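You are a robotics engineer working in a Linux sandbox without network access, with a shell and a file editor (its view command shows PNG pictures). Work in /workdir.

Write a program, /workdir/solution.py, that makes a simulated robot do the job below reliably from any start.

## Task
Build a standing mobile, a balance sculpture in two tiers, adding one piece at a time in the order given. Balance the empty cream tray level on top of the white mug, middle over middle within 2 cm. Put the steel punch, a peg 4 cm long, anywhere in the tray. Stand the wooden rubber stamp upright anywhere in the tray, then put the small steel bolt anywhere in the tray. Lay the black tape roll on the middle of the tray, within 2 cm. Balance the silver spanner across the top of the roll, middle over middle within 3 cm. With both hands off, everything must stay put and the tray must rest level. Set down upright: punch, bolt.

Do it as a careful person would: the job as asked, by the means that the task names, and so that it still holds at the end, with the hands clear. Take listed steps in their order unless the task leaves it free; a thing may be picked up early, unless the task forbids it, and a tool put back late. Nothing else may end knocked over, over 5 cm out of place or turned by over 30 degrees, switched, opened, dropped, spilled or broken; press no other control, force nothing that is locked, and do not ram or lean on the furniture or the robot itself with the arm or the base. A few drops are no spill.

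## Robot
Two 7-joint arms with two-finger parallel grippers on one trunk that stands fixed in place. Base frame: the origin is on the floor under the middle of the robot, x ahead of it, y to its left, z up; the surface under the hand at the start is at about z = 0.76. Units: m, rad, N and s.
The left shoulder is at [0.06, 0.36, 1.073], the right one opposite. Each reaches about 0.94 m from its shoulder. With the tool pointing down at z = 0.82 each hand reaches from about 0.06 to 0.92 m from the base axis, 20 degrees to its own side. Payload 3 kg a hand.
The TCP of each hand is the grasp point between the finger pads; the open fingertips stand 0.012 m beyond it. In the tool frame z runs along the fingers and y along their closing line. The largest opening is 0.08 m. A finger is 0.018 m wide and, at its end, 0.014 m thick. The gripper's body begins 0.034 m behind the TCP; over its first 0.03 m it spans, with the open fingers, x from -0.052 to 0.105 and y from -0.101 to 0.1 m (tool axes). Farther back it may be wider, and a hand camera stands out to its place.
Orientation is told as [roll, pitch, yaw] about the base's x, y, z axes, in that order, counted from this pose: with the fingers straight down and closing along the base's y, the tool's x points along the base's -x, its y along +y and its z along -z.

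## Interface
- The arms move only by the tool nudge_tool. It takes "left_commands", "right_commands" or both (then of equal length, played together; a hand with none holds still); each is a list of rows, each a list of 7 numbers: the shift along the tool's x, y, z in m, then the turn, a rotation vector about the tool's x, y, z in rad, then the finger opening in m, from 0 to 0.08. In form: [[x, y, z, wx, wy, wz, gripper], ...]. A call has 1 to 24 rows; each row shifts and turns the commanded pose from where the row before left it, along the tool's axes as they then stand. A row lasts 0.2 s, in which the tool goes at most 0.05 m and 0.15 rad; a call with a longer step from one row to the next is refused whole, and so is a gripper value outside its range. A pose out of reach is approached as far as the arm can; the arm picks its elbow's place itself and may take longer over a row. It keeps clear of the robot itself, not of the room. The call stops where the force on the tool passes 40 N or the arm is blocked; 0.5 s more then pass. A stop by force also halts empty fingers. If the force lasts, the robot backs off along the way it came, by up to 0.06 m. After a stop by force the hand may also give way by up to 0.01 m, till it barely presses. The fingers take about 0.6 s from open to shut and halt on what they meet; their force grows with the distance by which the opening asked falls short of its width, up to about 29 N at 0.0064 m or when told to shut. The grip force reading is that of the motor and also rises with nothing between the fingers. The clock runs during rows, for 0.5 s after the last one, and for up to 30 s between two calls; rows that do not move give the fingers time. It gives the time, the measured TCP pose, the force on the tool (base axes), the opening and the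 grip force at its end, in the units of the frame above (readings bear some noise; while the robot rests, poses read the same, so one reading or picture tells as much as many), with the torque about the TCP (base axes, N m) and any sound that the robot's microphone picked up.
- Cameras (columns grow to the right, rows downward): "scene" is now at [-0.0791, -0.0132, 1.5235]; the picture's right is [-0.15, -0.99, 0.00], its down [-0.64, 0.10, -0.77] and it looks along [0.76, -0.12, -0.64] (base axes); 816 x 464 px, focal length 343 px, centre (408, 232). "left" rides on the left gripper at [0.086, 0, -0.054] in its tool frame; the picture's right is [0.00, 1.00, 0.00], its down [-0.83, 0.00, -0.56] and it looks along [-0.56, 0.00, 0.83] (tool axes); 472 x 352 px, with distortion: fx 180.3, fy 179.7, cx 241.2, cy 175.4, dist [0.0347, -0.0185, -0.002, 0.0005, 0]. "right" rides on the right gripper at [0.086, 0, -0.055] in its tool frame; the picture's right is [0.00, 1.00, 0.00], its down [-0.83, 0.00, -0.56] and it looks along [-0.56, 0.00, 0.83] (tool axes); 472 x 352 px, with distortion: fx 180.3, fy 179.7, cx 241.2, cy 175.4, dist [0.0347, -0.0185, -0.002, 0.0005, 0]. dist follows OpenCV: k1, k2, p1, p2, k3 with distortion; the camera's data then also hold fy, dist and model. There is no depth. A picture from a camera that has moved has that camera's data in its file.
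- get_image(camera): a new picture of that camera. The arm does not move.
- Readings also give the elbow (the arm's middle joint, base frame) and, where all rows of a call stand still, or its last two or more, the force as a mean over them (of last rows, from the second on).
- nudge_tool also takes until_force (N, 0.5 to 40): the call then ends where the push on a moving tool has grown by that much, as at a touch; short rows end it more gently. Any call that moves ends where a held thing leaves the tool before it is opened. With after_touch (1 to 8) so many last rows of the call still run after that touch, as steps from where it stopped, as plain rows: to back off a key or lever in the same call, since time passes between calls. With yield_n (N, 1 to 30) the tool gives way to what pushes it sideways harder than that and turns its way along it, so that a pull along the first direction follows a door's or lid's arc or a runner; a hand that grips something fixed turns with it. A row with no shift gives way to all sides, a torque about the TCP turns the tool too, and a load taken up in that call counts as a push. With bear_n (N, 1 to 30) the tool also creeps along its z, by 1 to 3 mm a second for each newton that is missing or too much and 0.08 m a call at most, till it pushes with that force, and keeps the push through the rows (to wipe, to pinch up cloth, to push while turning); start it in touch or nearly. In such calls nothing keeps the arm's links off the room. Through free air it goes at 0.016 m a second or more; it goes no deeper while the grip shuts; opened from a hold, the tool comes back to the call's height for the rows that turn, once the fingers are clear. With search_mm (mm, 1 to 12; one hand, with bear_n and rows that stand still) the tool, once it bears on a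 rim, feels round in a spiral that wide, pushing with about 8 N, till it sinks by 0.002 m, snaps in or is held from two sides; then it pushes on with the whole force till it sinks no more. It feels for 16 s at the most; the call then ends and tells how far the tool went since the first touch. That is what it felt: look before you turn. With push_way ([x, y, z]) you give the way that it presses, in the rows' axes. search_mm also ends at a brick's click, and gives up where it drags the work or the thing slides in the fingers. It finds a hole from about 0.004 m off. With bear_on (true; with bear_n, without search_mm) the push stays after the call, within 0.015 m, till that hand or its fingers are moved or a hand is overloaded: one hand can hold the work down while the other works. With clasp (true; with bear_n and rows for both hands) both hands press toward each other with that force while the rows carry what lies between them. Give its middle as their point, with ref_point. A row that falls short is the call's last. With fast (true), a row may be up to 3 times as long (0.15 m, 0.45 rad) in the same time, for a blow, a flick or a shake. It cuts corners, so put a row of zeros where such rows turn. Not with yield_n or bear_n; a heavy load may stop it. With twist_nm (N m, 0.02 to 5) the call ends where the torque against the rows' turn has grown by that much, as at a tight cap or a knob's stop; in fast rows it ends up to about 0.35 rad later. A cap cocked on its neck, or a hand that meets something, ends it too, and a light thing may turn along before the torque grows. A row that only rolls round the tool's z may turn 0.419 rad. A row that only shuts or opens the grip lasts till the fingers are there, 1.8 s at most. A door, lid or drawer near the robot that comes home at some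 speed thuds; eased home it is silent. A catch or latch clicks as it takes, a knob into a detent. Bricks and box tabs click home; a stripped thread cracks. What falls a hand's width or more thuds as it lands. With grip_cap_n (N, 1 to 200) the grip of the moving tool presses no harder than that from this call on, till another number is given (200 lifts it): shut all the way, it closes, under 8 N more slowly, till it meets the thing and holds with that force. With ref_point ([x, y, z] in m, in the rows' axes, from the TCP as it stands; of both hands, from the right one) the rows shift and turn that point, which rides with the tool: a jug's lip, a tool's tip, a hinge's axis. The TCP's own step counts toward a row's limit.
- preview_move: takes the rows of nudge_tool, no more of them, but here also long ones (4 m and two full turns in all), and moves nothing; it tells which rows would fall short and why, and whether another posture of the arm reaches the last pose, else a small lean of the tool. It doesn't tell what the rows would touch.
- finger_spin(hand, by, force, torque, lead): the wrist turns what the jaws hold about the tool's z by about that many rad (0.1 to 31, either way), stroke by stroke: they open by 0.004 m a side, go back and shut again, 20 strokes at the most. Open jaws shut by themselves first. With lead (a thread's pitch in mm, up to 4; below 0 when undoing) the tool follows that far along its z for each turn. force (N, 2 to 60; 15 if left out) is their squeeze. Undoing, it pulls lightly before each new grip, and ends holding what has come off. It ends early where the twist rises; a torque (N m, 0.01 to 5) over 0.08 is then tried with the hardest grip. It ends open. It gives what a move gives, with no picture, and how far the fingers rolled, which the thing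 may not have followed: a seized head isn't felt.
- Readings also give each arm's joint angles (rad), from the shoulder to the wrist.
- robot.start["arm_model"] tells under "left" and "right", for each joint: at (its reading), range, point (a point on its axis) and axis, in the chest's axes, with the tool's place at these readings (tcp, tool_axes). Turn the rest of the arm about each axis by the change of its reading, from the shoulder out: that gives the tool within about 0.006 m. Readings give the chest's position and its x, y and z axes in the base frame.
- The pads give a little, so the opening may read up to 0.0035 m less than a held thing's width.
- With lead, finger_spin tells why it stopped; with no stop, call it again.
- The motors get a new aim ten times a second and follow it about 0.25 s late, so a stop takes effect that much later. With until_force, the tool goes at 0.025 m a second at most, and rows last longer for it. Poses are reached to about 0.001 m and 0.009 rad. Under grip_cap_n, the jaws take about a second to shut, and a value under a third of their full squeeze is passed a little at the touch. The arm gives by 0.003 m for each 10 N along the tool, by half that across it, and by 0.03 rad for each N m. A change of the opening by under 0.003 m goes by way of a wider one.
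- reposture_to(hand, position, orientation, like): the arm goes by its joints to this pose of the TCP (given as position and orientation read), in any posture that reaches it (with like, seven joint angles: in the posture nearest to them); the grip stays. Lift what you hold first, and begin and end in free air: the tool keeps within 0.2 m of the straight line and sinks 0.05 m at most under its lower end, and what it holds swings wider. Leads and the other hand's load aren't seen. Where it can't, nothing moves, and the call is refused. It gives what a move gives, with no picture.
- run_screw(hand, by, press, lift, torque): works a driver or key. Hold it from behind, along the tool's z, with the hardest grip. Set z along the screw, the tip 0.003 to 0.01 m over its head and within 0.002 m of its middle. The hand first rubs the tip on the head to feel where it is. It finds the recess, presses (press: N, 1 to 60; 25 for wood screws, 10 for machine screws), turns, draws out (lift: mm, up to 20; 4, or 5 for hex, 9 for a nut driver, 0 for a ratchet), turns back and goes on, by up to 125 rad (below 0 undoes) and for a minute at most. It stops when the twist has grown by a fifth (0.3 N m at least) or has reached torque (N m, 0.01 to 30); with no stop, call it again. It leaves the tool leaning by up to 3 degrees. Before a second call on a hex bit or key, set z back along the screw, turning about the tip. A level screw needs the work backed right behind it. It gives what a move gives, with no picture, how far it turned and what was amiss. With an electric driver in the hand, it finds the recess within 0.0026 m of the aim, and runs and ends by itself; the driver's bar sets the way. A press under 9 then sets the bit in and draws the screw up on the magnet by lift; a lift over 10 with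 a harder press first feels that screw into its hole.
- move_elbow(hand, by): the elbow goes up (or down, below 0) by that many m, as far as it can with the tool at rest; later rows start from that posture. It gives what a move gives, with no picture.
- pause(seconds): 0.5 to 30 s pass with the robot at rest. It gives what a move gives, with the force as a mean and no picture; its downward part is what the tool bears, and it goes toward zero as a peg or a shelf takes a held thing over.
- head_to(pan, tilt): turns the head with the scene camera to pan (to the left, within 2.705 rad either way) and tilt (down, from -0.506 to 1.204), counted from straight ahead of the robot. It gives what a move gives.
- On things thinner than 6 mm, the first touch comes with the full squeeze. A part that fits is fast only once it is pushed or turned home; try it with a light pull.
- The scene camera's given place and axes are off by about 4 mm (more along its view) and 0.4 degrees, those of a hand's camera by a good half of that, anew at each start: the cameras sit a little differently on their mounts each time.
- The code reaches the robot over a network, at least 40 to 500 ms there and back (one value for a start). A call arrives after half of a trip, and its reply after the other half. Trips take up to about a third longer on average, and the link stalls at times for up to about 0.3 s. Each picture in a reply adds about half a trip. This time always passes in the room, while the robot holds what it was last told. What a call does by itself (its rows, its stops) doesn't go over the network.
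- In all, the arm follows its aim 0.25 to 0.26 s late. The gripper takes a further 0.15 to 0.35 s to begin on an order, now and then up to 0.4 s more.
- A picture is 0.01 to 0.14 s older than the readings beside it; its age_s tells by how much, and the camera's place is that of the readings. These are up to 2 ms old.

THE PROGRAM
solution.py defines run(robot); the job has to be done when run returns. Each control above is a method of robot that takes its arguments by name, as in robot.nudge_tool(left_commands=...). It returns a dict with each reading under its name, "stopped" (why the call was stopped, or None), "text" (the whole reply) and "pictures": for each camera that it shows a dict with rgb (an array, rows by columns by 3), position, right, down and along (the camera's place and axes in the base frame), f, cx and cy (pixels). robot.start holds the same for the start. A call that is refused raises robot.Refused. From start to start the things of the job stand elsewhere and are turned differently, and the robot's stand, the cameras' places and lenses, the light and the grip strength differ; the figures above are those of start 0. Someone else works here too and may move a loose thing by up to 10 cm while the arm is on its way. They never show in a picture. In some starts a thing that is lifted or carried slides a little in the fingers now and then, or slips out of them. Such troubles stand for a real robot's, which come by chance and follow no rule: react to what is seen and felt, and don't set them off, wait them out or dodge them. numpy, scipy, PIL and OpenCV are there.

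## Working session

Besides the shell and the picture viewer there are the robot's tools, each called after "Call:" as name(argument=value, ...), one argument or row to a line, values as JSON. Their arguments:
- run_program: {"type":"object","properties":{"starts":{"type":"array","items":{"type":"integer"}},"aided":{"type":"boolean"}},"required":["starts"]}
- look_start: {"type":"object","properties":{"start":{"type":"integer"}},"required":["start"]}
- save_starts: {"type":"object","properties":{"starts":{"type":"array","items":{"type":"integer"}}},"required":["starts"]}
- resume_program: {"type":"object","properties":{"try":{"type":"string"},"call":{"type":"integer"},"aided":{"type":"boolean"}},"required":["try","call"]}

Start 0 reads:
time: 0.0
left_position: [0.4421, 0.2835, 1.0663]
left_orientation: [0.0, 0.0, 0.0]
left_ft_force: [0.4, -0.2, 0.1]
left_moment: [-0.02, 0.0, -0.03]
left_finger_gap: 0.0801
left_grip_force: 0.1
left_joint angles: [0.089, -0.482, 0.103, 2.567, 0.054, 1.054, 0.154]
left_elbow: [-0.016, 0.3608, 1.3929]
right_position: [0.4871, -0.1959, 1.0238]
right_orientation: [0.0, 0.0, 0.0]
right_ft_force: [-0.3, 0.0, -0.9]
right_moment: [0.04, -0.01, 0.0]
right_finger_gap: 0.0801
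right_grip_force: 0.1
right_joint angles: [0.244, -0.213, 0.12, 2.436, 0.031, 0.916, 0.342]
right_elbow: [0.071, -0.3493, 1.4]
chest position: [0.0, -0.0001, 1.073]
chest axes: [[1.0, 0.0004, 0.0], [-0.0004, 1.0, 0.0], [0.0, 0.0, 1.0]]
head pan, tilt: [-0.154, 0.7]
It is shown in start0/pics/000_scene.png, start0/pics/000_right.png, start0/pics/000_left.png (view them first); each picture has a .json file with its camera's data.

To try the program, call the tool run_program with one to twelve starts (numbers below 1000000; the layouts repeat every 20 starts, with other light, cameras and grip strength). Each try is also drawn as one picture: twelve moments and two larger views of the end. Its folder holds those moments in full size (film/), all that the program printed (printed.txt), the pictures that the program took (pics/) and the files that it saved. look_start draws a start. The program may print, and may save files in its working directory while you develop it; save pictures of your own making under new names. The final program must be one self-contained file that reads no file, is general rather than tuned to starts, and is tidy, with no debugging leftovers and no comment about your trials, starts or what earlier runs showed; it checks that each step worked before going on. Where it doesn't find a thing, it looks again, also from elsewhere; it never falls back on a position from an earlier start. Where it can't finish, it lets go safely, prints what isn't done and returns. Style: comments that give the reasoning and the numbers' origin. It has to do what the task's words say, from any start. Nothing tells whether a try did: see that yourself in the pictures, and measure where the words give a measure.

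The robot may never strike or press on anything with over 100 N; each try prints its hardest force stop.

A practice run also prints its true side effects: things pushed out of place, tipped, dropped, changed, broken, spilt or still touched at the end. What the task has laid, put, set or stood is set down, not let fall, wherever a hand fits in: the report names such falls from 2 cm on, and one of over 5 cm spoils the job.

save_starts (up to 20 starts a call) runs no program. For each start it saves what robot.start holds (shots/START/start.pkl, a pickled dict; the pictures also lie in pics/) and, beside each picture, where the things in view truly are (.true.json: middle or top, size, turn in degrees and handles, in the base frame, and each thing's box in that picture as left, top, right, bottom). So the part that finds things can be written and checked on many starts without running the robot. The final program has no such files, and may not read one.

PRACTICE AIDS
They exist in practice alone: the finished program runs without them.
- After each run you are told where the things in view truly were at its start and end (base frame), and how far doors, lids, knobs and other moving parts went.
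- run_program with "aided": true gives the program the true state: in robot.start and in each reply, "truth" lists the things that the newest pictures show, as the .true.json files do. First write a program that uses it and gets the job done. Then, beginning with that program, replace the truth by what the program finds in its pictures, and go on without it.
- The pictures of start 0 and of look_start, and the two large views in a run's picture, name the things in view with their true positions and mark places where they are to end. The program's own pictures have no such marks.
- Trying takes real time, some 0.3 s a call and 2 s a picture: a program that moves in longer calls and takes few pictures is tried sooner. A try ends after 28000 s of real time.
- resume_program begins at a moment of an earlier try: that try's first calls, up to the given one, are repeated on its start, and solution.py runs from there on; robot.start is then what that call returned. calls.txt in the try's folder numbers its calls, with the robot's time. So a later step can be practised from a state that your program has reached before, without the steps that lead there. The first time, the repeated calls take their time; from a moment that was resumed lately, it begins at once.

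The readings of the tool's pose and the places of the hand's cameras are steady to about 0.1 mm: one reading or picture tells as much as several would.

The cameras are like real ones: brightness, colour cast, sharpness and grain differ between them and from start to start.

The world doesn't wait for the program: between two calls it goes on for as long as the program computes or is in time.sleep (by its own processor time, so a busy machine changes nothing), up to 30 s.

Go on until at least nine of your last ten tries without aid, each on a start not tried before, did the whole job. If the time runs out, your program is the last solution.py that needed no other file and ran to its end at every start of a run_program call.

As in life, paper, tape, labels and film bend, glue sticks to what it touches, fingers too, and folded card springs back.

```bash
cd /workdir; ls -laR . | head -50; cat start0/pics/*.json; nproc; python3 -V
```

```text
.:
total 16
drwxr-xr-x  4 agent agent 4096 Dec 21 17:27 .
drwxr-xr-x 22 root  root  4096 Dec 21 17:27 ..
drwxr-xr-x  2 agent agent 4096 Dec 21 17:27 pics
drwxr-xr-x  3 agent agent 4096 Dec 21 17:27 start0

./pics:
total 8
drwxr-xr-x 2 agent agent 4096 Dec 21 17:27 .
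drwxr-xr-x 4 agent agent 4096 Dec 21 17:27 ..

./start0:
total 12
drwxr-xr-x 3 agent agent 4096 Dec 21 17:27 .
drwxr-xr-x 4 agent agent 4096 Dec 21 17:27 ..
drwxr-xr-x 2 agent agent 4096 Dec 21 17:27 pics

./start0/pics:
total 912
drwxr-xr-x 2 agent agent   4096 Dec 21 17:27 .
drwxr-xr-x 3 agent agent   4096 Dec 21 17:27 ..
-rw-r--r-- 1 agent agent    273 Jan  1  1970 000_left.json
-rw-r--r-- 1 agent agent 230257 Jan  1  1970 000_left.png
-rw-r--r-- 1 agent agent    273 Jan  1  1970 000_right.json
-rw-r--r-- 1 agent agent 203602 Jan  1  1970 000_right.png
-rw-r--r-- 1 agent agent    201 Jan  1  1970 000_scene.json
-rw-r--r-- 1 agent agent 474951 Jan  1  1970 000_scene.png
{"position": [0.3564, 0.2838, 1.1209], "right": [-0.0013, 1.0, 0.0008], "down": [0.8267, 0.0007, 0.5626], "along": [0.5626, 0.0013, -0.8267], "f": 180.3, "cx": 241.2, "cy": 175.4, "fy": 179.7, "dist": [0.0347, -0.0185, -0.002, 0.0005, 0], "model": "radial", "age_s": 0.021}{"position": [0.4019, -0.1967, 1.0787], "right": [-0.0012, 1.0, 0.001], "down": [0.8266, 0.0004, 0.5627], "along": [0.5627, 0.0014, -0.8266], "f": 180.3, "cx": 241.2, "cy": 175.4, "fy": 179.7, "dist": [0.0347, -0.0185, -0.002, 0.0005, 0], "model": "radial", "age_s": 0.029}{"position": [-0.0791, -0.0132, 1.5235], "right": [-0.1534, -0.9882, 0.0], "down": [-0.6359, 0.0987, -0.7654], "along": [0.7564, -0.1174, -0.6435], "f": 343.3, "cx": 408.0, "cy": 232.0, "age_s": 0.047}2
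Python 3.13.15
```

View /workdir/start0/pics/000_scene.png

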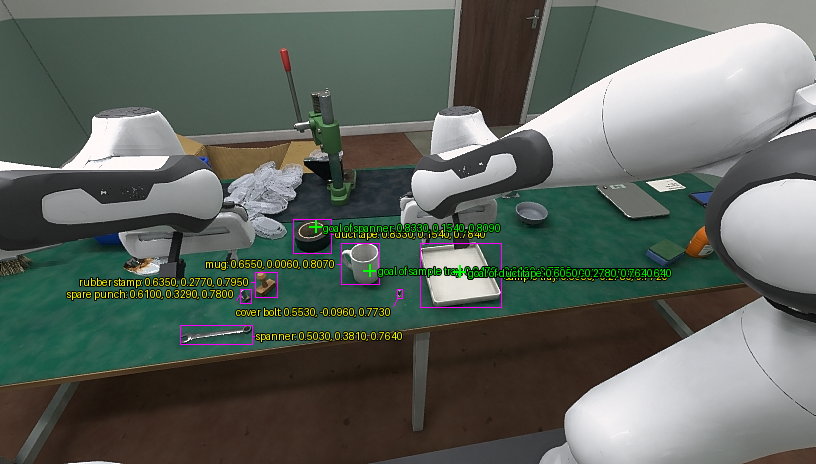

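View /workdir/start0/pics/000_right.png

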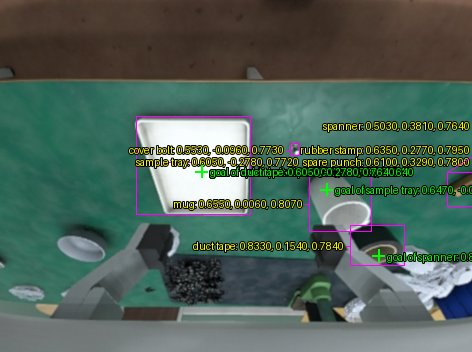

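View /workdir/start0/pics/000_left.png

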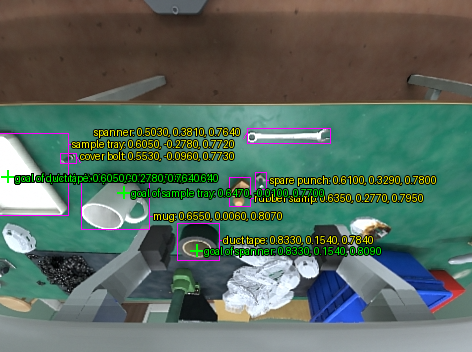

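Call:
save_starts(
  starts=[0,1,2,3,4,5,6,7,8,9,10,11,12,13,14,15,16,17,18,19],
)

```text
shots/0: start.pkl, pics/000_scene.true.json, pics/000_right.true.json, pics/000_left.true.json
shots/1: start.pkl, pics/000_scene.true.json, pics/000_right.true.json, pics/000_left.true.json
shots/2: start.pkl, pics/000_scene.true.json, pics/000_right.true.json, pics/000_left.true.json
shots/3: start.pkl, pics/000_scene.true.json, pics/000_right.true.json, pics/000_left.true.json
shots/4: start.pkl, pics/000_scene.true.json, pics/000_right.true.json, pics/000_left.true.json
shots/5: start.pkl, pics/000_scene.true.json, pics/000_right.true.json, pics/000_left.true.json
shots/6: start.pkl, pics/000_scene.true.json, pics/000_right.true.json, pics/000_left.true.json
shots/7: start.pkl, pics/000_scene.true.json, pics/000_right.true.json, pics/000_left.true.json
shots/8: start.pkl, pics/000_scene.true.json, pics/000_right.true.json, pics/000_left.true.json
shots/9: start.pkl, pics/000_scene.true.json, pics/000_right.true.json, pics/000_left.true.json
shots/10: start.pkl, pics/000_scene.true.json, pics/000_right.true.json, pics/000_left.true.json
shots/11: start.pkl, pics/000_scene.true.json, pics/000_right.true.json, pics/000_left.true.json
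shots/12: start.pkl, pics/000_scene.true.json, pics/000_right.true.json, pics/000_left.true.json
shots/13: start.pkl, pics/000_scene.true.json, pics/000_right.true.json, pics/000_left.true.json
shots/14: start.pkl, pics/000_scene.true.json, pics/000_right.true.json, pics/000_left.true.json
shots/15: start.pkl, pics/000_scene.true.json, pics/000_right.true.json, pics/000_left.true.json
shots/16: start.pkl, pics/000_scene.true.json, pics/000_right.true.json, pics/000_left.true.json
shots/17: start.pkl, pics/000_scene.true.json, pics/000_right.true.json, pics/000_left.true.json
shots/18: start.pkl, pics/000_scene.true.json, pics/000_right.true.json, pics/000_left.true.json
shots/19: start.pkl, pics/000_scene.true.json, pics/000_right.true.json, pics/000_left.true.json
```

```bash
cd /workdir; ls -R shots/0; cat shots/0/pics/000_scene.true.json; echo; python3 -c "
import pickle
s=pickle.load(open('shots/0/start.pkl','rb'))
for k,v in s.items():
    if k=='pictures':
        for c,p in v.items(): print(c,{a:(b if a!='rgb' else b.shape) for a,b in p.items()})
    else: print(k,':',v)
"; pip list 2>/dev/null; free -g
```

```text
shots/0:
pics
start.pkl

shots/0/pics:
000_left.json
000_left.png
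000_left.true.json
000_right.json
000_right.png
000_right.true.json
000_scene.json
000_scene.png
000_scene.true.json
{"time_s": 0.0, "things": [{"name": "sample tray", "centre": [0.605, -0.278, 0.772], "size": [0.19, 0.22, 0.025], "yaw": 90.0, "tilt": 0, "foot_top_z": [0.76, 0.785], "box": [420, 243, 501, 307]}, {"name": "mug", "centre": [0.655, 0.006, 0.807], "size": [0.116, 0.078, 0.095], "yaw": 63.0, "tilt": 0, "foot_top_z": [0.76, 0.855], "handles": [[0.68, 0.054, 0.815]], "box": [341, 243, 379, 284]}, {"name": "spare punch", "centre": [0.61, 0.329, 0.78], "size": [0.022, 0.016, 0.04], "yaw": 40.0, "tilt": 0, "foot_top_z": [0.76, 0.8], "box": [240, 289, 251, 303]}, {"name": "sample tray", "top": [0.605, -0.278, 0.764], "size": [0.182, 0.212], "yaw": 90.0}, {"name": "rubber stamp", "centre": [0.635, 0.277, 0.795], "size": [0.052, 0.026, 0.07], "yaw": 139.0, "tilt": 0, "foot_top_z": [0.76, 0.83], "box": [255, 272, 277, 297]}, {"name": "cover bolt", "centre": [0.553, -0.096, 0.773], "size": [0.014, 0.012, 0.026], "yaw": 37.0, "tilt": 0, "foot_top_z": [0.76, 0.786], "box": [397, 289, 402, 298]}, {"name": "duct tape", "centre": [0.833, 0.154, 0.784], "size": [0.115, 0.115, 0.048], "yaw": -178.0, "tilt": 0, "foot_top_z": [0.76, 0.808], "box": [293, 219, 331, 253]}, {"name": "spanner", "centre": [0.503, 0.381, 0.764], "size": [0.174, 0.03, 0.009], "yaw": 90.0, "tilt": 1, "foot_top_z": [0.758, 0.769], "handles": [[0.504, 0.382, 0.764]], "box": [180, 325, 252, 344]}]}
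stopped : None
text : time: 0.0
left_position: [0.4421, 0.2835, 1.0663]
left_orientation: [0.0, 0.0, 0.0]
left_ft_force: [0.4, -0.2, 0.1]
left_moment: [-0.02, 0.0, -0.03]
left_finger_gap: 0.0801
left_grip_force: 0.1
left_joint angles: [0.089, -0.482, 0.103, 2.567, 0.054, 1.054, 0.154]
left_elbow: [-0.016, 0.3608, 1.3929]
right_position: [0.4871, -0.1959, 1.0238]
right_orientation: [0.0, 0.0, 0.0]
right_ft_force: [-0.3, 0.0, -0.9]
right_moment: [0.04, -0.01, 0.0]
right_finger_gap: 0.0801
right_grip_force: 0.1
right_joint angles: [0.244, -0.213, 0.12, 2.436, 0.031, 0.916, 0.342]
right_elbow: [0.071, -0.3493, 1.4]
chest position: [0.0, -0.0001, 1.073]
chest axes: [[1.0, 0.0004, 0.0], [-0.0004, 1.0, 0.0], [0.0, 0.0, 1.0]]
head pan, tilt: [-0.154, 0.7]
time : 0.0
left_position : [0.4421, 0.2835, 1.0663]
left_orientation : [0.0, 0.0, 0.0]
left_ft_force : [0.4, -0.2, 0.1]
left_moment : [-0.02, 0.0, -0.03]
left_finger_gap : 0.0801
left_grip_force : 0.1
left_joint angles : [0.089, -0.482, 0.103, 2.567, 0.054, 1.054, 0.154]
left_elbow : [-0.016, 0.3608, 1.3929]
right_position : [0.4871, -0.1959, 1.0238]
right_orientation : [0.0, 0.0, 0.0]
right_ft_force : [-0.3, 0.0, -0.9]
right_moment : [0.04, -0.01, 0.0]
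right_finger_gap : 0.0801
right_grip_force : 0.1
right_joint angles : [0.244, -0.213, 0.12, 2.436, 0.031, 0.916, 0.342]
right_elbow : [0.071, -0.3493, 1.4]
chest position : [0.0, -0.0001, 1.073]
chest axes : [[1.0, 0.0004, 0.0], [-0.0004, 1.0, 0.0], [0.0, 0.0, 1.0]]
head pan, tilt : [-0.154, 0.7]
scene {'position': array([-0.0791, -0.0132,  1.5235]), 'right': array([-0.1534, -0.9882,  0.    ]), 'down': array([-0.6359,  0.0987, -0.7654]), 'along': array([ 0.7564, -0.1174, -0.6435]), 'f': 343.3, 'cx': 408.0, 'cy': 232.0, 'age_s': 0.047, 'rgb': (464, 816, 3)}
right {'position': array([ 0.4019, -0.1967,  1.0787]), 'right': array([-0.0012,  1.    ,  0.001 ]), 'down': array([8.266e-01, 4.000e-04, 5.627e-01]), 'along': array([ 0.5627,  0.0014, -0.8266]), 'f': 180.3, 'cx': 241.2, 'cy': 175.4, 'fy': 179.7, 'dist': array([ 0.0347, -0.0185, -0.002 ,  0.0005,  0.    ]), 'model': 'radial', 'age_s': 0.029, 'rgb': (352, 472, 3)}
left {'position': array([0.3564, 0.2838, 1.1209]), 'right': array([-1.3e-03,  1.0e+00,  8.0e-04]), 'down': array([8.267e-01, 7.000e-04, 5.626e-01]), 'along': array([ 0.5626,  0.0013, -0.8267]), 'f': 180.3, 'cx': 241.2, 'cy': 175.4, 'fy': 179.7, 'dist': array([ 0.0347, -0.0185, -0.002 ,  0.0005,  0.    ]), 'model': 'radial', 'age_s': 0.021, 'rgb': (352, 472, 3)}
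arm_model : {'left': {'at': [0.08814, -0.48258, 0.10297, 2.56755, 0.05498, 1.05505, 0.15272], 'range': [[-2.86234, 2.86234], [-1.72788, 1.72788], [-2.86234, 2.86234], [0.10472, 3.03687], [-2.86234, 2.86234], [-0.57596, 3.12414], [-3.64774, 2.07694]], 'point': [[0.06, 0.36, 0.0], [0.06, 0.36, 0.0], [-0.0861, 0.3729, 0.2799], [-0.0144, 0.3581, 0.318], [0.3553, 0.2967, 0.2003], [0.3553, 0.2967, 0.2003], [0.4422, 0.2834, 0.0933]], 'axis': [[0.0, 0.0, -1.0], [0.0881, 0.9961, 0.0], [0.4622, -0.0409, -0.8858], [0.1783, 0.9828, 0.0477], [-0.8598, 0.132, 0.4932], [0.1518, 0.9884, -0.0001], [0.0, 0.0001, 1.0]], 'slides': [False, False, False, False, False, False, False], 'tcp': [0.4422, 0.2834, -0.0067], 'tool_axes': [[-1.0, -0.0004, 0.0], [-0.0004, 1.0, -0.0001], [0.0, -0.0001, -1.0]]}, 'right': {'at': [0.24347, -0.21345, 0.12043, 2.43683, 0.03229, 0.917, 0.34139], 'range': [[-2.86234, 2.86234], [-1.72788, 1.72788], [-2.86234, 2.86234], [0.10472, 3.03687], [-2.86234, 2.86234], [-0.57596, 3.12414], [-3.64774, 2.07694]], 'point': [[0.06, -0.36, 0.0], [0.06, -0.36, 0.0], [-0.005, -0.3761, 0.3088], [0.0703, -0.3472, 0.3262], [0.4039, -0.2258, 0.1581], [0.4039, -0.2258, 0.1581], [0.4868, -0.1963, 0.0511]], 'axis': [[0.0, 0.0, 1.0], [-0.2411, 0.9705, 0.0], [-0.2056, -0.0511, 0.9773], [-0.3534, 0.9351, -0.0255], [0.7479, 0.2661, -0.6082], [-0.335, 0.9422, 0.0002], [0.0, 0.0002, -1.0]], 'slides': [False, False, False, False, False, False, False], 'tcp': [0.4868, -0.1962, -0.0489], 'tool_axes': [[-1.0, -0.0003, 0.0], [-0.0003, 1.0, 0.0002], [0.0, 0.0002, -1.0]]}}
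               total        used        free      shared  buff/cache   available
Mem:               3           0           3           0           0           3
Swap:              0           0           0
```

```bash
cd /workdir; python3 -c "
import json,pickle
for i in range(20):
    s=pickle.load(open(f'shots/{i}/start.pkl','rb'))
    print('--',i,s['left_position'],s['left_orientation'],s['right_position'],s['right_orientation'],s['head pan, tilt'],s['chest position'],s['pictures']['scene']['position'],s['pictures']['scene']['f'],s['pictures']['left']['f'])
    seen={}
    for c in ['scene','left','right']:
        for t in json.load(open(f'shots/{i}/pics/000_{c}.true.json'))['things']:
            if 'centre' in t: seen.setdefault(t['name'],(t,[]))[1].append(c[0])
    for n,(t,c) in sorted(seen.items()): print('   ',n,t['centre'],t['size'],t['yaw'],t['tilt'],t['foot_top_z'],t.get('handles'),''.join(c))
"; python3 -c "import cv2,scipy,numpy,PIL;print(cv2.__version__,scipy.__version__,numpy.__version__)"; python3 -c "import sklearn"; python3 -c "import torch"; python3 -c "import matplotlib"; python3 -c "import mujoco"; which gcc
```

```text
-- 0 [0.4421, 0.2835, 1.0663] [0.0, 0.0, 0.0] [0.4871, -0.1959, 1.0238] [0.0, 0.0, 0.0] [-0.154, 0.7] [0.0, -0.0001, 1.073] [-0.0791 -0.0132  1.5235] 343.3 180.3
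    cover bolt [0.553, -0.096, 0.773] [0.014, 0.012, 0.026] 37.0 0 [0.76, 0.786] None slr
    duct tape [0.833, 0.154, 0.784] [0.115, 0.115, 0.048] -178.0 0 [0.76, 0.808] None slr
    mug [0.655, 0.006, 0.807] [0.116, 0.078, 0.095] 63.0 0 [0.76, 0.855] [[0.68, 0.054, 0.815]] slr
    rubber stamp [0.635, 0.277, 0.795] [0.052, 0.026, 0.07] 139.0 0 [0.76, 0.83] None slr
    sample tray [0.605, -0.278, 0.772] [0.19, 0.22, 0.025] 90.0 0 [0.76, 0.785] None slr
    spanner [0.503, 0.381, 0.764] [0.174, 0.03, 0.009] 90.0 1 [0.758, 0.769] [[0.504, 0.382, 0.764]] slr
    spare punch [0.61, 0.329, 0.78] [0.022, 0.016, 0.04] 40.0 0 [0.76, 0.8] None slr
-- 1 [0.5121, 0.2459, 1.0547] [0.0, 0.0, 0.0] [0.5398, -0.2058, 1.047] [0.0, 0.0, 0.0] [-0.112, 0.827] [-0.0001, 0.0, 1.0731] [-0.0844 -0.0089  1.5127] 384.7 180.3
    cover bolt [0.714, 0.076, 0.773] [0.014, 0.012, 0.026] 6.0 0 [0.76, 0.786] None slr
    duct tape [0.787, 0.186, 0.784] [0.115, 0.115, 0.048] -173.0 0 [0.76, 0.808] None slr
    mug [0.644, -0.097, 0.807] [0.116, 0.078, 0.095] 68.0 0 [0.76, 0.855] [[0.664, -0.048, 0.815]] slr
    rubber stamp [0.58, 0.318, 0.795] [0.052, 0.026, 0.07] 179.0 0 [0.76, 0.83] None slr
    sample tray [0.573, -0.336, 0.772] [0.19, 0.22, 0.025] 90.0 0 [0.76, 0.785] None slr
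    spanner [0.66, 0.458, 0.764] [0.174, 0.03, 0.009] 90.0 1 [0.758, 0.769] [[0.661, 0.459, 0.764]] slr
    spare punch [0.63, 0.27, 0.78] [0.022, 0.016, 0.04] 92.0 0 [0.76, 0.8] None slr
-- 2 [0.5733, 0.2675, 1.0941] [0.0, 0.0, 0.0] [0.597, -0.1464, 0.9997] [0.0, 0.0, 0.0] [-0.012, 0.731] [0.0, -0.0, 1.073] [-7.9400e-02 -1.0000e-03  1.5207e+00] 352.5 180.3
    button insert [0.951, -0.226, 0.768] [0.056, 0.028, 0.004] -2.0 12 [0.763, 0.773] None ssssssllllllrrrrrr
    cover bolt [0.515, -0.143, 0.773] [0.014, 0.012, 0.026] -22.0 0 [0.76, 0.786] None slr
    duct tape [0.833, 0.205, 0.784] [0.115, 0.115, 0.048] 90.0 0 [0.76, 0.808] None slr
    mouse shell [0.84, -0.361, 0.774] [0.128, 0.08, 0.028] -17.0 177 [0.757, 0.791] None slr
    mug [0.603, -0.02, 0.807] [0.116, 0.078, 0.095] -69.0 0 [0.76, 0.855] [[0.622, -0.07, 0.815]] slr
    rubber stamp [0.548, 0.322, 0.795] [0.052, 0.026, 0.07] 174.0 0 [0.76, 0.83] None slr
    sample tray [0.537, -0.407, 0.772] [0.19, 0.22, 0.025] 90.0 0 [0.76, 0.785] None slr
    spanner [0.591, 0.441, 0.764] [0.174, 0.03, 0.009] 90.0 1 [0.758, 0.769] [[0.592, 0.442, 0.764]] slr
    spare punch [0.556, 0.187, 0.78] [0.022, 0.016, 0.04] 13.0 0 [0.76, 0.8] None slr
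-- 3 [0.511, 0.1863, 1.0736] [0.0, 0.0, 0.0] [0.5193, -0.3284, 1.0642] [0.0, 0.0, 0.0] [-0.387, 0.74] [0.0001, -0.0, 1.0731] [-0.086  -0.0318  1.52  ] 291.4 180.3
    cover bolt [0.451, 0.181, 0.773] [0.014, 0.012, 0.026] 160.0 0 [0.76, 0.786] None slr
    duct tape [0.76, 0.094, 0.784] [0.115, 0.115, 0.048] 0.0 0 [0.76, 0.808] None slr
    mouse shell [0.79, -0.361, 0.774] [0.128, 0.08, 0.028] -17.0 177 [0.757, 0.791] None slr
    mug [0.478, -0.153, 0.807] [0.116, 0.078, 0.095] -130.0 0 [0.76, 0.855] [[0.444, -0.194, 0.815]] slr
    rubber stamp [0.621, 0.119, 0.795] [0.052, 0.026, 0.07] 159.0 0 [0.76, 0.83] None slr
    sample tray [0.536, -0.456, 0.772] [0.19, 0.22, 0.025] 90.0 0 [0.76, 0.785] None slr
    spanner [0.531, 0.158, 0.764] [0.174, 0.03, 0.009] 90.0 1 [0.758, 0.769] [[0.532, 0.159, 0.764]] slr
    spare punch [0.467, 0.028, 0.78] [0.022, 0.016, 0.04] 96.0 0 [0.76, 0.8] None slr
-- 4 [0.5641, 0.3506, 1.0768] [0.0, 0.0, 0.0] [0.5222, -0.0943, 1.0167] [0.0, 0.0, 0.0] [-0.061, 0.984] [0.0001, 0.0, 1.073] [-0.0929 -0.0043  1.5009] 302.3 180.3
    cover bolt [0.422, 0.027, 0.773] [0.014, 0.012, 0.026] -166.0 0 [0.76, 0.786] None slr
    duct tape [0.741, 0.137, 0.784] [0.115, 0.115, 0.048] 96.0 0 [0.76, 0.808] None slr
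    mouse shell [0.859, 0.408, 0.782] [0.128, 0.08, 0.028] 62.0 168 [0.752, 0.811] None ssllrr
    mug [0.487, 0.121, 0.807] [0.116, 0.078, 0.095] -171.0 0 [0.76, 0.855] [[0.434, 0.113, 0.815]] slr
    rubber stamp [0.411, 0.345, 0.795] [0.052, 0.026, 0.07] -30.0 0 [0.76, 0.83] None slr
    sample tray [0.51, -0.358, 0.772] [0.19, 0.22, 0.025] 90.0 0 [0.76, 0.785] None slr
    spanner [0.595, 0.488, 0.764] [0.174, 0.03, 0.009] 90.0 1 [0.758, 0.769] [[0.595, 0.489, 0.764]] slr
    spare punch [0.408, 0.255, 0.78] [0.022, 0.016, 0.04] 2.0 0 [0.76, 0.8] None slr
-- 5 [0.4739, 0.3278, 1.075] [0.0, 0.0, 0.0] [0.5583, -0.1734, 1.1052] [0.0, 0.0, 0.0] [0.086, 0.709] [0.0, -0.0001, 1.0732] [-0.0787  0.0072  1.5226] 350.3 180.3
    cover bolt [0.482, 0.288, 0.773] [0.014, 0.012, 0.026] -93.0 0 [0.76, 0.786] None slr
    duct tape [0.713, 0.167, 0.784] [0.115, 0.115, 0.048] -1.0 0 [0.76, 0.808] None slr
    mug [0.597, 0.027, 0.807] [0.116, 0.078, 0.095] 35.0 0 [0.76, 0.855] [[0.641, 0.057, 0.815]] slr
    rubber stamp [0.595, 0.257, 0.795] [0.052, 0.026, 0.07] 165.0 0 [0.76, 0.83] None slr
    sample tray [0.601, -0.386, 0.772] [0.19, 0.22, 0.025] 90.0 0 [0.76, 0.785] None slr
    spanner [0.547, 0.382, 0.764] [0.174, 0.03, 0.009] 90.0 1 [0.758, 0.769] [[0.548, 0.383, 0.764]] slr
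    spare punch [0.462, 0.237, 0.78] [0.022, 0.016, 0.04] -173.0 0 [0.76, 0.8] None slr
-- 6 [0.5303, 0.2868, 1.0095] [0.0, 0.0, 0.0] [0.6352, -0.219, 1.1032] [0.0, 0.0, 0.0] [-0.058, 0.979] [-0.0001, 0.0001, 1.0729] [-0.0925 -0.0041  1.5012] 340.9 180.3
    button insert [0.946, -0.253, 0.798] [0.056, 0.028, 0.004] 172.0 3 [0.794, 0.801] None slr
    cover bolt [0.457, -0.048, 0.773] [0.014, 0.012, 0.026] -59.0 0 [0.76, 0.786] None slr
    duct tape [0.725, 0.171, 0.784] [0.115, 0.115, 0.048] 93.0 0 [0.76, 0.808] None slr
    mouse shell [0.84, -0.311, 0.774] [0.128, 0.08, 0.028] -17.0 177 [0.757, 0.791] None slr
    mug [0.564, -0.078, 0.807] [0.116, 0.078, 0.095] -155.0 0 [0.76, 0.855] [[0.515, -0.101, 0.815]] slr
    rubber stamp [0.519, 0.065, 0.795] [0.052, 0.026, 0.07] 82.0 0 [0.76, 0.83] None slr
    sample tray [0.644, -0.313, 0.772] [0.19, 0.22, 0.025] 90.0 0 [0.76, 0.785] None slr
    spanner [0.56, 0.352, 0.764] [0.174, 0.03, 0.009] 90.0 1 [0.758, 0.769] [[0.561, 0.353, 0.764]] slr
    spare punch [0.46, 0.247, 0.78] [0.022, 0.016, 0.04] 27.0 0 [0.76, 0.8] None slr
-- 7 [0.4865, 0.2794, 1.0896] [0.0, 0.0, 0.0] [0.6106, -0.2209, 1.1023] [0.0, 0.0, 0.0] [-0.033, 0.784] [0.0001, -0.0002, 1.0728] [-0.0818 -0.0029  1.5164] 368.7 180.3
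    cover bolt [0.576, -0.023, 0.773] [0.014, 0.012, 0.026] 147.0 0 [0.76, 0.786] None slr
    duct tape [0.887, 0.23, 0.786] [0.115, 0.115, 0.048] 89.0 2 [0.76, 0.811] None slr
    mouse shell [0.84, -0.311, 0.774] [0.128, 0.08, 0.028] -17.0 177 [0.757, 0.791] None slr
    mug [0.66, -0.178, 0.807] [0.116, 0.078, 0.095] 121.0 0 [0.76, 0.855] [[0.632, -0.133, 0.815]] slr
    rubber stamp [0.672, 0.256, 0.795] [0.052, 0.026, 0.07] -38.0 0 [0.76, 0.83] None slr
    sample tray [0.529, -0.411, 0.772] [0.19, 0.22, 0.025] 90.0 0 [0.76, 0.785] None slr
    spanner [0.511, 0.421, 0.764] [0.174, 0.03, 0.009] 90.0 1 [0.758, 0.769] [[0.511, 0.422, 0.764]] slr
    spare punch [0.607, 0.171, 0.78] [0.022, 0.016, 0.04] 98.0 0 [0.76, 0.8] None slr
-- 8 [0.555, 0.1899, 1.0206] [0.0, 0.0, 0.0] [0.4652, -0.2638, 1.0737] [0.0, 0.0, 0.0] [-0.108, 0.925] [0.0, -0.0, 1.0729] [-0.0895 -0.0081  1.5052] 370.9 180.3
    cover bolt [0.546, -0.036, 0.773] [0.014, 0.012, 0.026] 40.0 0 [0.76, 0.786] None slr
    duct tape [0.78, 0.089, 0.784] [0.115, 0.115, 0.048] -179.0 0 [0.76, 0.808] None slr
    mouse shell [0.909, 0.308, 0.782] [0.128, 0.08, 0.028] 62.0 168 [0.752, 0.811] None slr
    mug [0.656, -0.307, 0.807] [0.116, 0.078, 0.095] -9.0 0 [0.76, 0.855] [[0.709, -0.315, 0.815]] slr
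    rubber stamp [0.586, 0.04, 0.795] [0.052, 0.026, 0.07] -116.0 0 [0.76, 0.83] None slr
    sample tray [0.592, -0.466, 0.772] [0.19, 0.22, 0.025] 90.0 0 [0.76, 0.785] None slr
    spanner [0.622, 0.441, 0.764] [0.174, 0.03, 0.009] 90.0 1 [0.758, 0.769] [[0.623, 0.442, 0.764]] slr
    spare punch [0.585, 0.134, 0.78] [0.022, 0.016, 0.04] -86.0 0 [0.76, 0.8] None slr
-- 9 [0.5289, 0.2059, 1.0992] [0.0, 0.0, 0.0] [0.5073, -0.192, 1.0353] [0.0, 0.0, 0.0] [-0.155, 0.81] [0.0003, 0.0002, 1.0729] [-0.084  -0.0125  1.5143] 298.5 180.3
    cover bolt [0.592, 0.083, 0.773] [0.014, 0.012, 0.026] 152.0 0 [0.76, 0.786] None slr
    duct tape [0.859, 0.14, 0.784] [0.115, 0.115, 0.048] -95.0 0 [0.76, 0.808] None slr
    mug [0.534, -0.045, 0.807] [0.116, 0.078, 0.095] 152.0 0 [0.76, 0.855] [[0.487, -0.02, 0.815]] slr
    rubber stamp [0.558, 0.169, 0.795] [0.052, 0.026, 0.07] 78.0 0 [0.76, 0.83] None slr
    sample tray [0.586, -0.465, 0.772] [0.19, 0.22, 0.025] 90.0 0 [0.76, 0.785] None slr
    spanner [0.479, 0.314, 0.764] [0.174, 0.03, 0.009] 90.0 1 [0.758, 0.769] [[0.48, 0.315, 0.764]] slr
    spare punch [0.66, 0.141, 0.78] [0.022, 0.016, 0.04] -104.0 0 [0.76, 0.8] None slr
-- 10 [0.6742, 0.1616, 1.0237] [0.0, 0.0, 0.0] [0.568, -0.3644, 1.0894] [0.0, 0.0, 0.0] [-0.452, 1.033] [-0.0001, 0.0, 1.0727] [-0.1011 -0.0305  1.4945] 279.4 180.3
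    cover bolt [0.513, 0.089, 0.773] [0.014, 0.012, 0.026] 52.0 0 [0.76, 0.786] None slr
    duct tape [0.808, 0.093, 0.784] [0.115, 0.115, 0.048] -93.0 0 [0.76, 0.808] None slr
    mouse shell [0.959, 0.308, 0.782] [0.128, 0.08, 0.028] 62.0 168 [0.752, 0.811] None slr
    mug [0.706, -0.161, 0.807] [0.116, 0.078, 0.095] -83.0 0 [0.76, 0.855] [[0.712, -0.214, 0.815]] slr
    rubber stamp [0.673, 0.2, 0.795] [0.052, 0.026, 0.07] 16.0 0 [0.76, 0.83] None slr
    sample tray [0.626, -0.38, 0.772] [0.19, 0.22, 0.025] 90.0 0 [0.76, 0.785] None slr
    spanner [0.703, 0.063, 0.764] [0.174, 0.03, 0.009] 90.0 1 [0.758, 0.769] [[0.704, 0.064, 0.764]] slr
    spare punch [0.606, -0.098, 0.78] [0.022, 0.016, 0.04] 136.0 0 [0.76, 0.8] None slr
-- 11 [0.5154, 0.2177, 1.0495] [0.0, 0.0, 0.0] [0.5536, -0.2519, 1.0382] [0.0, 0.0, 0.0] [-0.312, 0.771] [-0.0001, 0.0001, 1.0731] [-0.0852 -0.0255  1.5173] 285.8 180.3
    cover bolt [0.447, 0.073, 0.773] [0.014, 0.012, 0.026] -69.0 0 [0.76, 0.786] None slr
    duct tape [0.795, -0.012, 0.784] [0.115, 0.115, 0.048] -4.0 0 [0.76, 0.808] None slr
    mouse shell [0.84, -0.361, 0.774] [0.128, 0.08, 0.028] -17.0 177 [0.757, 0.791] None slr
    mug [0.576, -0.109, 0.807] [0.116, 0.078, 0.095] 77.0 0 [0.76, 0.855] [[0.588, -0.057, 0.815]] slr
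    rubber stamp [0.465, 0.336, 0.795] [0.052, 0.026, 0.07] -6.0 0 [0.76, 0.83] None slr
    sample tray [0.559, -0.3, 0.772] [0.19, 0.22, 0.025] 90.0 0 [0.76, 0.785] None slr
    spanner [0.665, 0.165, 0.764] [0.174, 0.03, 0.009] 90.0 1 [0.758, 0.769] [[0.666, 0.166, 0.764]] slr
    spare punch [0.52, 0.372, 0.78] [0.022, 0.016, 0.04] 20.0 0 [0.76, 0.8] None slr
-- 12 [0.5505, 0.2546, 1.0015] [0.0, 0.0, 0.0] [0.5666, -0.2132, 1.0495] [0.0, 0.0, 0.0] [0.236, 0.82] [-0.0002, -0.0001, 1.0728] [-0.0857  0.0188  1.5133] 296.9 180.3
    cover bolt [0.503, 0.04, 0.773] [0.014, 0.012, 0.026] 165.0 0 [0.76, 0.786] None slr
    duct tape [0.868, 0.161, 0.784] [0.115, 0.115, 0.048] -90.0 0 [0.76, 0.808] None slr
    mouse shell [0.89, -0.361, 0.774] [0.128, 0.08, 0.028] -17.0 177 [0.757, 0.791] None slr
    mug [0.553, -0.098, 0.807] [0.116, 0.078, 0.095] 22.0 0 [0.76, 0.855] [[0.602, -0.078, 0.815]] slr
    rubber stamp [0.625, 0.023, 0.795] [0.052, 0.026, 0.07] 150.0 0 [0.76, 0.83] None slr
    sample tray [0.667, -0.354, 0.772] [0.19, 0.22, 0.025] 90.0 0 [0.76, 0.785] None slr
    spanner [0.632, 0.403, 0.764] [0.174, 0.03, 0.009] 90.0 1 [0.758, 0.769] [[0.633, 0.404, 0.764]] slr
    spare punch [0.661, 0.241, 0.78] [0.022, 0.016, 0.04] -179.0 0 [0.76, 0.8] None slr
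-- 13 [0.6136, 0.294, 1.0314] [0.0, 0.0, 0.0] [0.525, -0.2221, 1.074] [0.0, 0.0, 0.0] [-0.08, 0.806] [0.0003, 0.0001, 1.073] [-0.0831 -0.0065  1.5144] 371.5 180.3
    cover bolt [0.595, 0.193, 0.773] [0.014, 0.012, 0.026] -16.0 0 [0.76, 0.786] None slr
    duct tape [0.841, 0.079, 0.784] [0.115, 0.115, 0.048] -1.0 0 [0.76, 0.808] None slr
    mouse shell [0.909, 0.358, 0.782] [0.128, 0.08, 0.028] 62.0 168 [0.752, 0.811] None slr
    mug [0.532, -0.068, 0.807] [0.116, 0.078, 0.095] 128.0 0 [0.76, 0.855] [[0.499, -0.026, 0.815]] slr
    rubber stamp [0.537, 0.22, 0.795] [0.052, 0.026, 0.07] -102.0 0 [0.76, 0.83] None slr
    sample tray [0.556, -0.467, 0.772] [0.19, 0.22, 0.025] 90.0 0 [0.76, 0.785] None slr
    spanner [0.685, 0.395, 0.764] [0.174, 0.03, 0.009] 90.0 1 [0.758, 0.769] [[0.686, 0.396, 0.764]] slr
    spare punch [0.606, 0.276, 0.78] [0.022, 0.016, 0.04] 14.0 0 [0.76, 0.8] None slr
-- 14 [0.5374, 0.203, 1.0564] [0.0, 0.0, 0.0] [0.4668, -0.2264, 1.1058] [0.0, 0.0, 0.0] [-0.147, 1.016] [0.0, -0.0, 1.0731] [-0.0954 -0.0101  1.4986] 323.5 180.3
    cover bolt [0.619, 0.146, 0.773] [0.014, 0.012, 0.026] 12.0 0 [0.76, 0.786] None slr
    duct tape [0.717, 0.056, 0.784] [0.115, 0.115, 0.048] 180.0 0 [0.76, 0.808] None slr
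    mug [0.591, -0.224, 0.807] [0.116, 0.078, 0.095] 173.0 0 [0.76, 0.855] [[0.538, -0.217, 0.815]] slr
    rubber stamp [0.554, -0.047, 0.795] [0.052, 0.026, 0.07] -78.0 0 [0.76, 0.83] None slr
    sample tray [0.543, -0.473, 0.772] [0.19, 0.22, 0.025] 90.0 0 [0.76, 0.785] None slr
    spanner [0.554, 0.382, 0.764] [0.174, 0.03, 0.009] 90.0 1 [0.758, 0.769] [[0.555, 0.383, 0.764]] slr
    spare punch [0.494, -0.075, 0.78] [0.022, 0.016, 0.04] -120.0 0 [0.76, 0.8] None slr
-- 15 [0.6015, 0.1995, 1.0163] [0.0, 0.0, 0.0] [0.6361, -0.2678, 1.1083] [0.0, 0.0, 0.0] [-0.185, 0.962] [-0.0001, -0.0002, 1.0731] [-0.0925 -0.0134  1.5025] 371.7 180.3
    button insert [0.946, -0.303, 0.798] [0.056, 0.028, 0.004] 172.0 3 [0.794, 0.801] None slr
    cover bolt [0.636, 0.104, 0.773] [0.014, 0.012, 0.026] -33.0 0 [0.76, 0.786] None slr
    duct tape [0.828, 0.08, 0.784] [0.115, 0.115, 0.048] -93.0 0 [0.76, 0.808] None slr
    mouse shell [0.84, -0.361, 0.774] [0.128, 0.08, 0.028] -17.0 177 [0.757, 0.791] None ssllrr
    mug [0.672, -0.124, 0.807] [0.116, 0.078, 0.095] 103.0 0 [0.76, 0.855] [[0.66, -0.071, 0.815]] slr
    rubber stamp [0.653, 0.262, 0.795] [0.052, 0.026, 0.07] -145.0 0 [0.76, 0.83] None slr
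    sample tray [0.63, -0.456, 0.772] [0.19, 0.22, 0.025] 90.0 0 [0.76, 0.785] None slr
    spanner [0.517, 0.345, 0.764] [0.174, 0.03, 0.009] 90.0 1 [0.758, 0.769] [[0.518, 0.346, 0.764]] slr
    spare punch [0.479, -0.003, 0.78] [0.022, 0.016, 0.04] -10.0 0 [0.76, 0.8] None slr
-- 16 [0.4051, -0.0657, 1.0649] [0.0, 0.0, 0.0] [0.0686, -0.7798, 1.0948] [0.001, 0.0, 0.0] [-0.593, 0.661] [-0.0, 0.0001, 1.0731] [-0.0917 -0.0489  1.5266] 306.7 180.3
    counting dish [0.191, -1.054, 0.781] [0.11, 0.107, 0.041] 45.0 0 [0.76, 0.801] None slr
    cover bolt [0.513, -0.499, 0.773] [0.014, 0.012, 0.026] -74.0 0 [0.76, 0.786] None slr
    duct tape [0.673, -0.646, 0.786] [0.115, 0.115, 0.048] 41.0 2 [0.76, 0.811] None slr
    mouse shell [0.339, -0.92, 0.774] [0.128, 0.08, 0.028] -62.0 177 [0.757, 0.791] None slr
    mug [0.389, -0.533, 0.807] [0.116, 0.078, 0.095] -64.0 0 [0.76, 0.855] [[0.412, -0.581, 0.815]] slr
    rubber stamp [0.656, -0.365, 0.795] [0.052, 0.026, 0.07] 46.0 0 [0.76, 0.83] None slr
    sample tray [0.046, -0.807, 0.772] [0.19, 0.22, 0.025] 45.0 0 [0.76, 0.785] None slr
    spanner [0.742, -0.153, 0.764] [0.174, 0.03, 0.009] 45.0 1 [0.758, 0.769] [[0.743, -0.153, 0.764]] slr
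    spare punch [0.48, -0.291, 0.78] [0.022, 0.016, 0.04] -116.0 0 [0.76, 0.8] None slr
-- 17 [0.6535, 0.2113, 1.0605] [0.0, 0.0, 0.0] [0.4902, -0.261, 1.0873] [0.0, 0.0, 0.0] [-0.075, 0.984] [-0.0001, -0.0, 1.073] [-0.0929 -0.0053  1.5008] 373.8 180.3
    cover bolt [0.475, 0.194, 0.773] [0.014, 0.012, 0.026] 105.0 0 [0.76, 0.786] None slr
    duct tape [0.742, 0.109, 0.784] [0.115, 0.115, 0.048] 179.0 0 [0.76, 0.808] None slr
    mouse shell [0.859, 0.308, 0.782] [0.128, 0.08, 0.028] 62.0 168 [0.752, 0.811] None ssssslllllrrrrr
    mug [0.624, -0.027, 0.807] [0.116, 0.078, 0.095] -15.0 0 [0.76, 0.855] [[0.676, -0.041, 0.815]] slr
    rubber stamp [0.488, -0.009, 0.795] [0.052, 0.026, 0.07] 89.0 0 [0.76, 0.83] None slr
    sample tray [0.523, -0.363, 0.772] [0.19, 0.22, 0.025] 90.0 0 [0.76, 0.785] None slr
    spanner [0.407, 0.061, 0.764] [0.174, 0.03, 0.009] 90.0 1 [0.758, 0.769] [[0.408, 0.062, 0.764]] slr
    spare punch [0.535, 0.261, 0.78] [0.022, 0.016, 0.04] -78.0 0 [0.76, 0.8] None slr
-- 18 [0.5375, 0.1768, 1.0092] [0.0, 0.0, 0.0] [0.4698, -0.224, 1.1031] [0.0, 0.0, 0.0] [-0.361, 1.061] [0.0001, 0.0, 1.0728] [-0.1019 -0.0234  1.4955] 298.8 180.3
    cover bolt [0.523, -0.01, 0.773] [0.014, 0.012, 0.026] -59.0 0 [0.76, 0.786] None slr
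    duct tape [0.805, 0.19, 0.784] [0.115, 0.115, 0.048] -90.0 0 [0.76, 0.808] None slr
    mug [0.505, -0.141, 0.807] [0.116, 0.078, 0.095] 169.0 0 [0.76, 0.855] [[0.453, -0.131, 0.815]] slr
    rubber stamp [0.628, 0.106, 0.795] [0.052, 0.026, 0.07] 115.0 0 [0.76, 0.83] None slr
    sample tray [0.539, -0.319, 0.772] [0.19, 0.22, 0.025] 90.0 0 [0.76, 0.785] None slr
    spanner [0.477, 0.163, 0.764] [0.174, 0.03, 0.009] 90.0 1 [0.758, 0.769] [[0.478, 0.164, 0.764]] slr
    spare punch [0.553, 0.129, 0.78] [0.022, 0.016, 0.04] -129.0 0 [0.76, 0.8] None slr
-- 19 [0.5987, 0.3296, 1.0147] [0.0, 0.0, 0.0] [0.501, -0.1595, 1.0862] [0.0, 0.0, 0.0] [0.115, 0.888] [-0.0001, 0.0002, 1.0729] [-0.0875  0.0087  1.5079] 370.7 180.3
    cover bolt [0.535, 0.055, 0.773] [0.014, 0.012, 0.026] 110.0 0 [0.76, 0.786] None slr
    duct tape [0.877, 0.082, 0.784] [0.115, 0.115, 0.048] -5.0 0 [0.76, 0.808] None slr
    mouse shell [0.909, 0.358, 0.782] [0.128, 0.08, 0.028] 62.0 168 [0.752, 0.811] None ssllrr
    mug [0.478, -0.093, 0.807] [0.116, 0.078, 0.095] 83.0 0 [0.76, 0.855] [[0.484, -0.04, 0.815]] slr
    rubber stamp [0.475, 0.337, 0.795] [0.052, 0.026, 0.07] -42.0 0 [0.76, 0.83] None slr
    sample tray [0.577, -0.428, 0.772] [0.19, 0.22, 0.025] 90.0 0 [0.76, 0.785] None slr
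    spanner [0.483, 0.485, 0.764] [0.174, 0.03, 0.009] 90.0 1 [0.758, 0.769] [[0.483, 0.486, 0.764]] slr
    spare punch [0.681, 0.02, 0.78] [0.022, 0.016, 0.04] -176.0 0 [0.76, 0.8] None slr
4.12.0 1.16.1 2.3.5Traceback (most recent call last):
  File "<string>", line 1, in <module>
    import sklearn
ModuleNotFoundError: No module named 'sklearn'
Traceback (most recent call last):
  File "<string>", line 1, in <module>
    import torch
ModuleNotFoundError: No module named 'torch'
Traceback (most recent call last):
  File "<string>", line 1, in <module>
    import matplotlib
ModuleNotFoundError: No module named 'matplotlib'
which: no gcc in (/usr/local/sbin:/usr/local/bin:/usr/sbin:/usr/bin:/sbin:/bin)
```

```bash
cd /workdir; mkdir -p dev view; python3 -c "
import cv2,numpy as np
for g in range(4):
    rows=[]
    ims=[cv2.imread(f'shots/{i}/pics/000_scene.png') for i in range(g*6,min(20,g*6+6))]
    while len(ims)%2: ims.append(ims[-1]*0)
    rows=[np.hstack(ims[k:k+2]) for k in range(0,len(ims),2)]
    cv2.imwrite(f'view/m{g}.png',np.vstack(rows))
"
```

```text
(no output)
```

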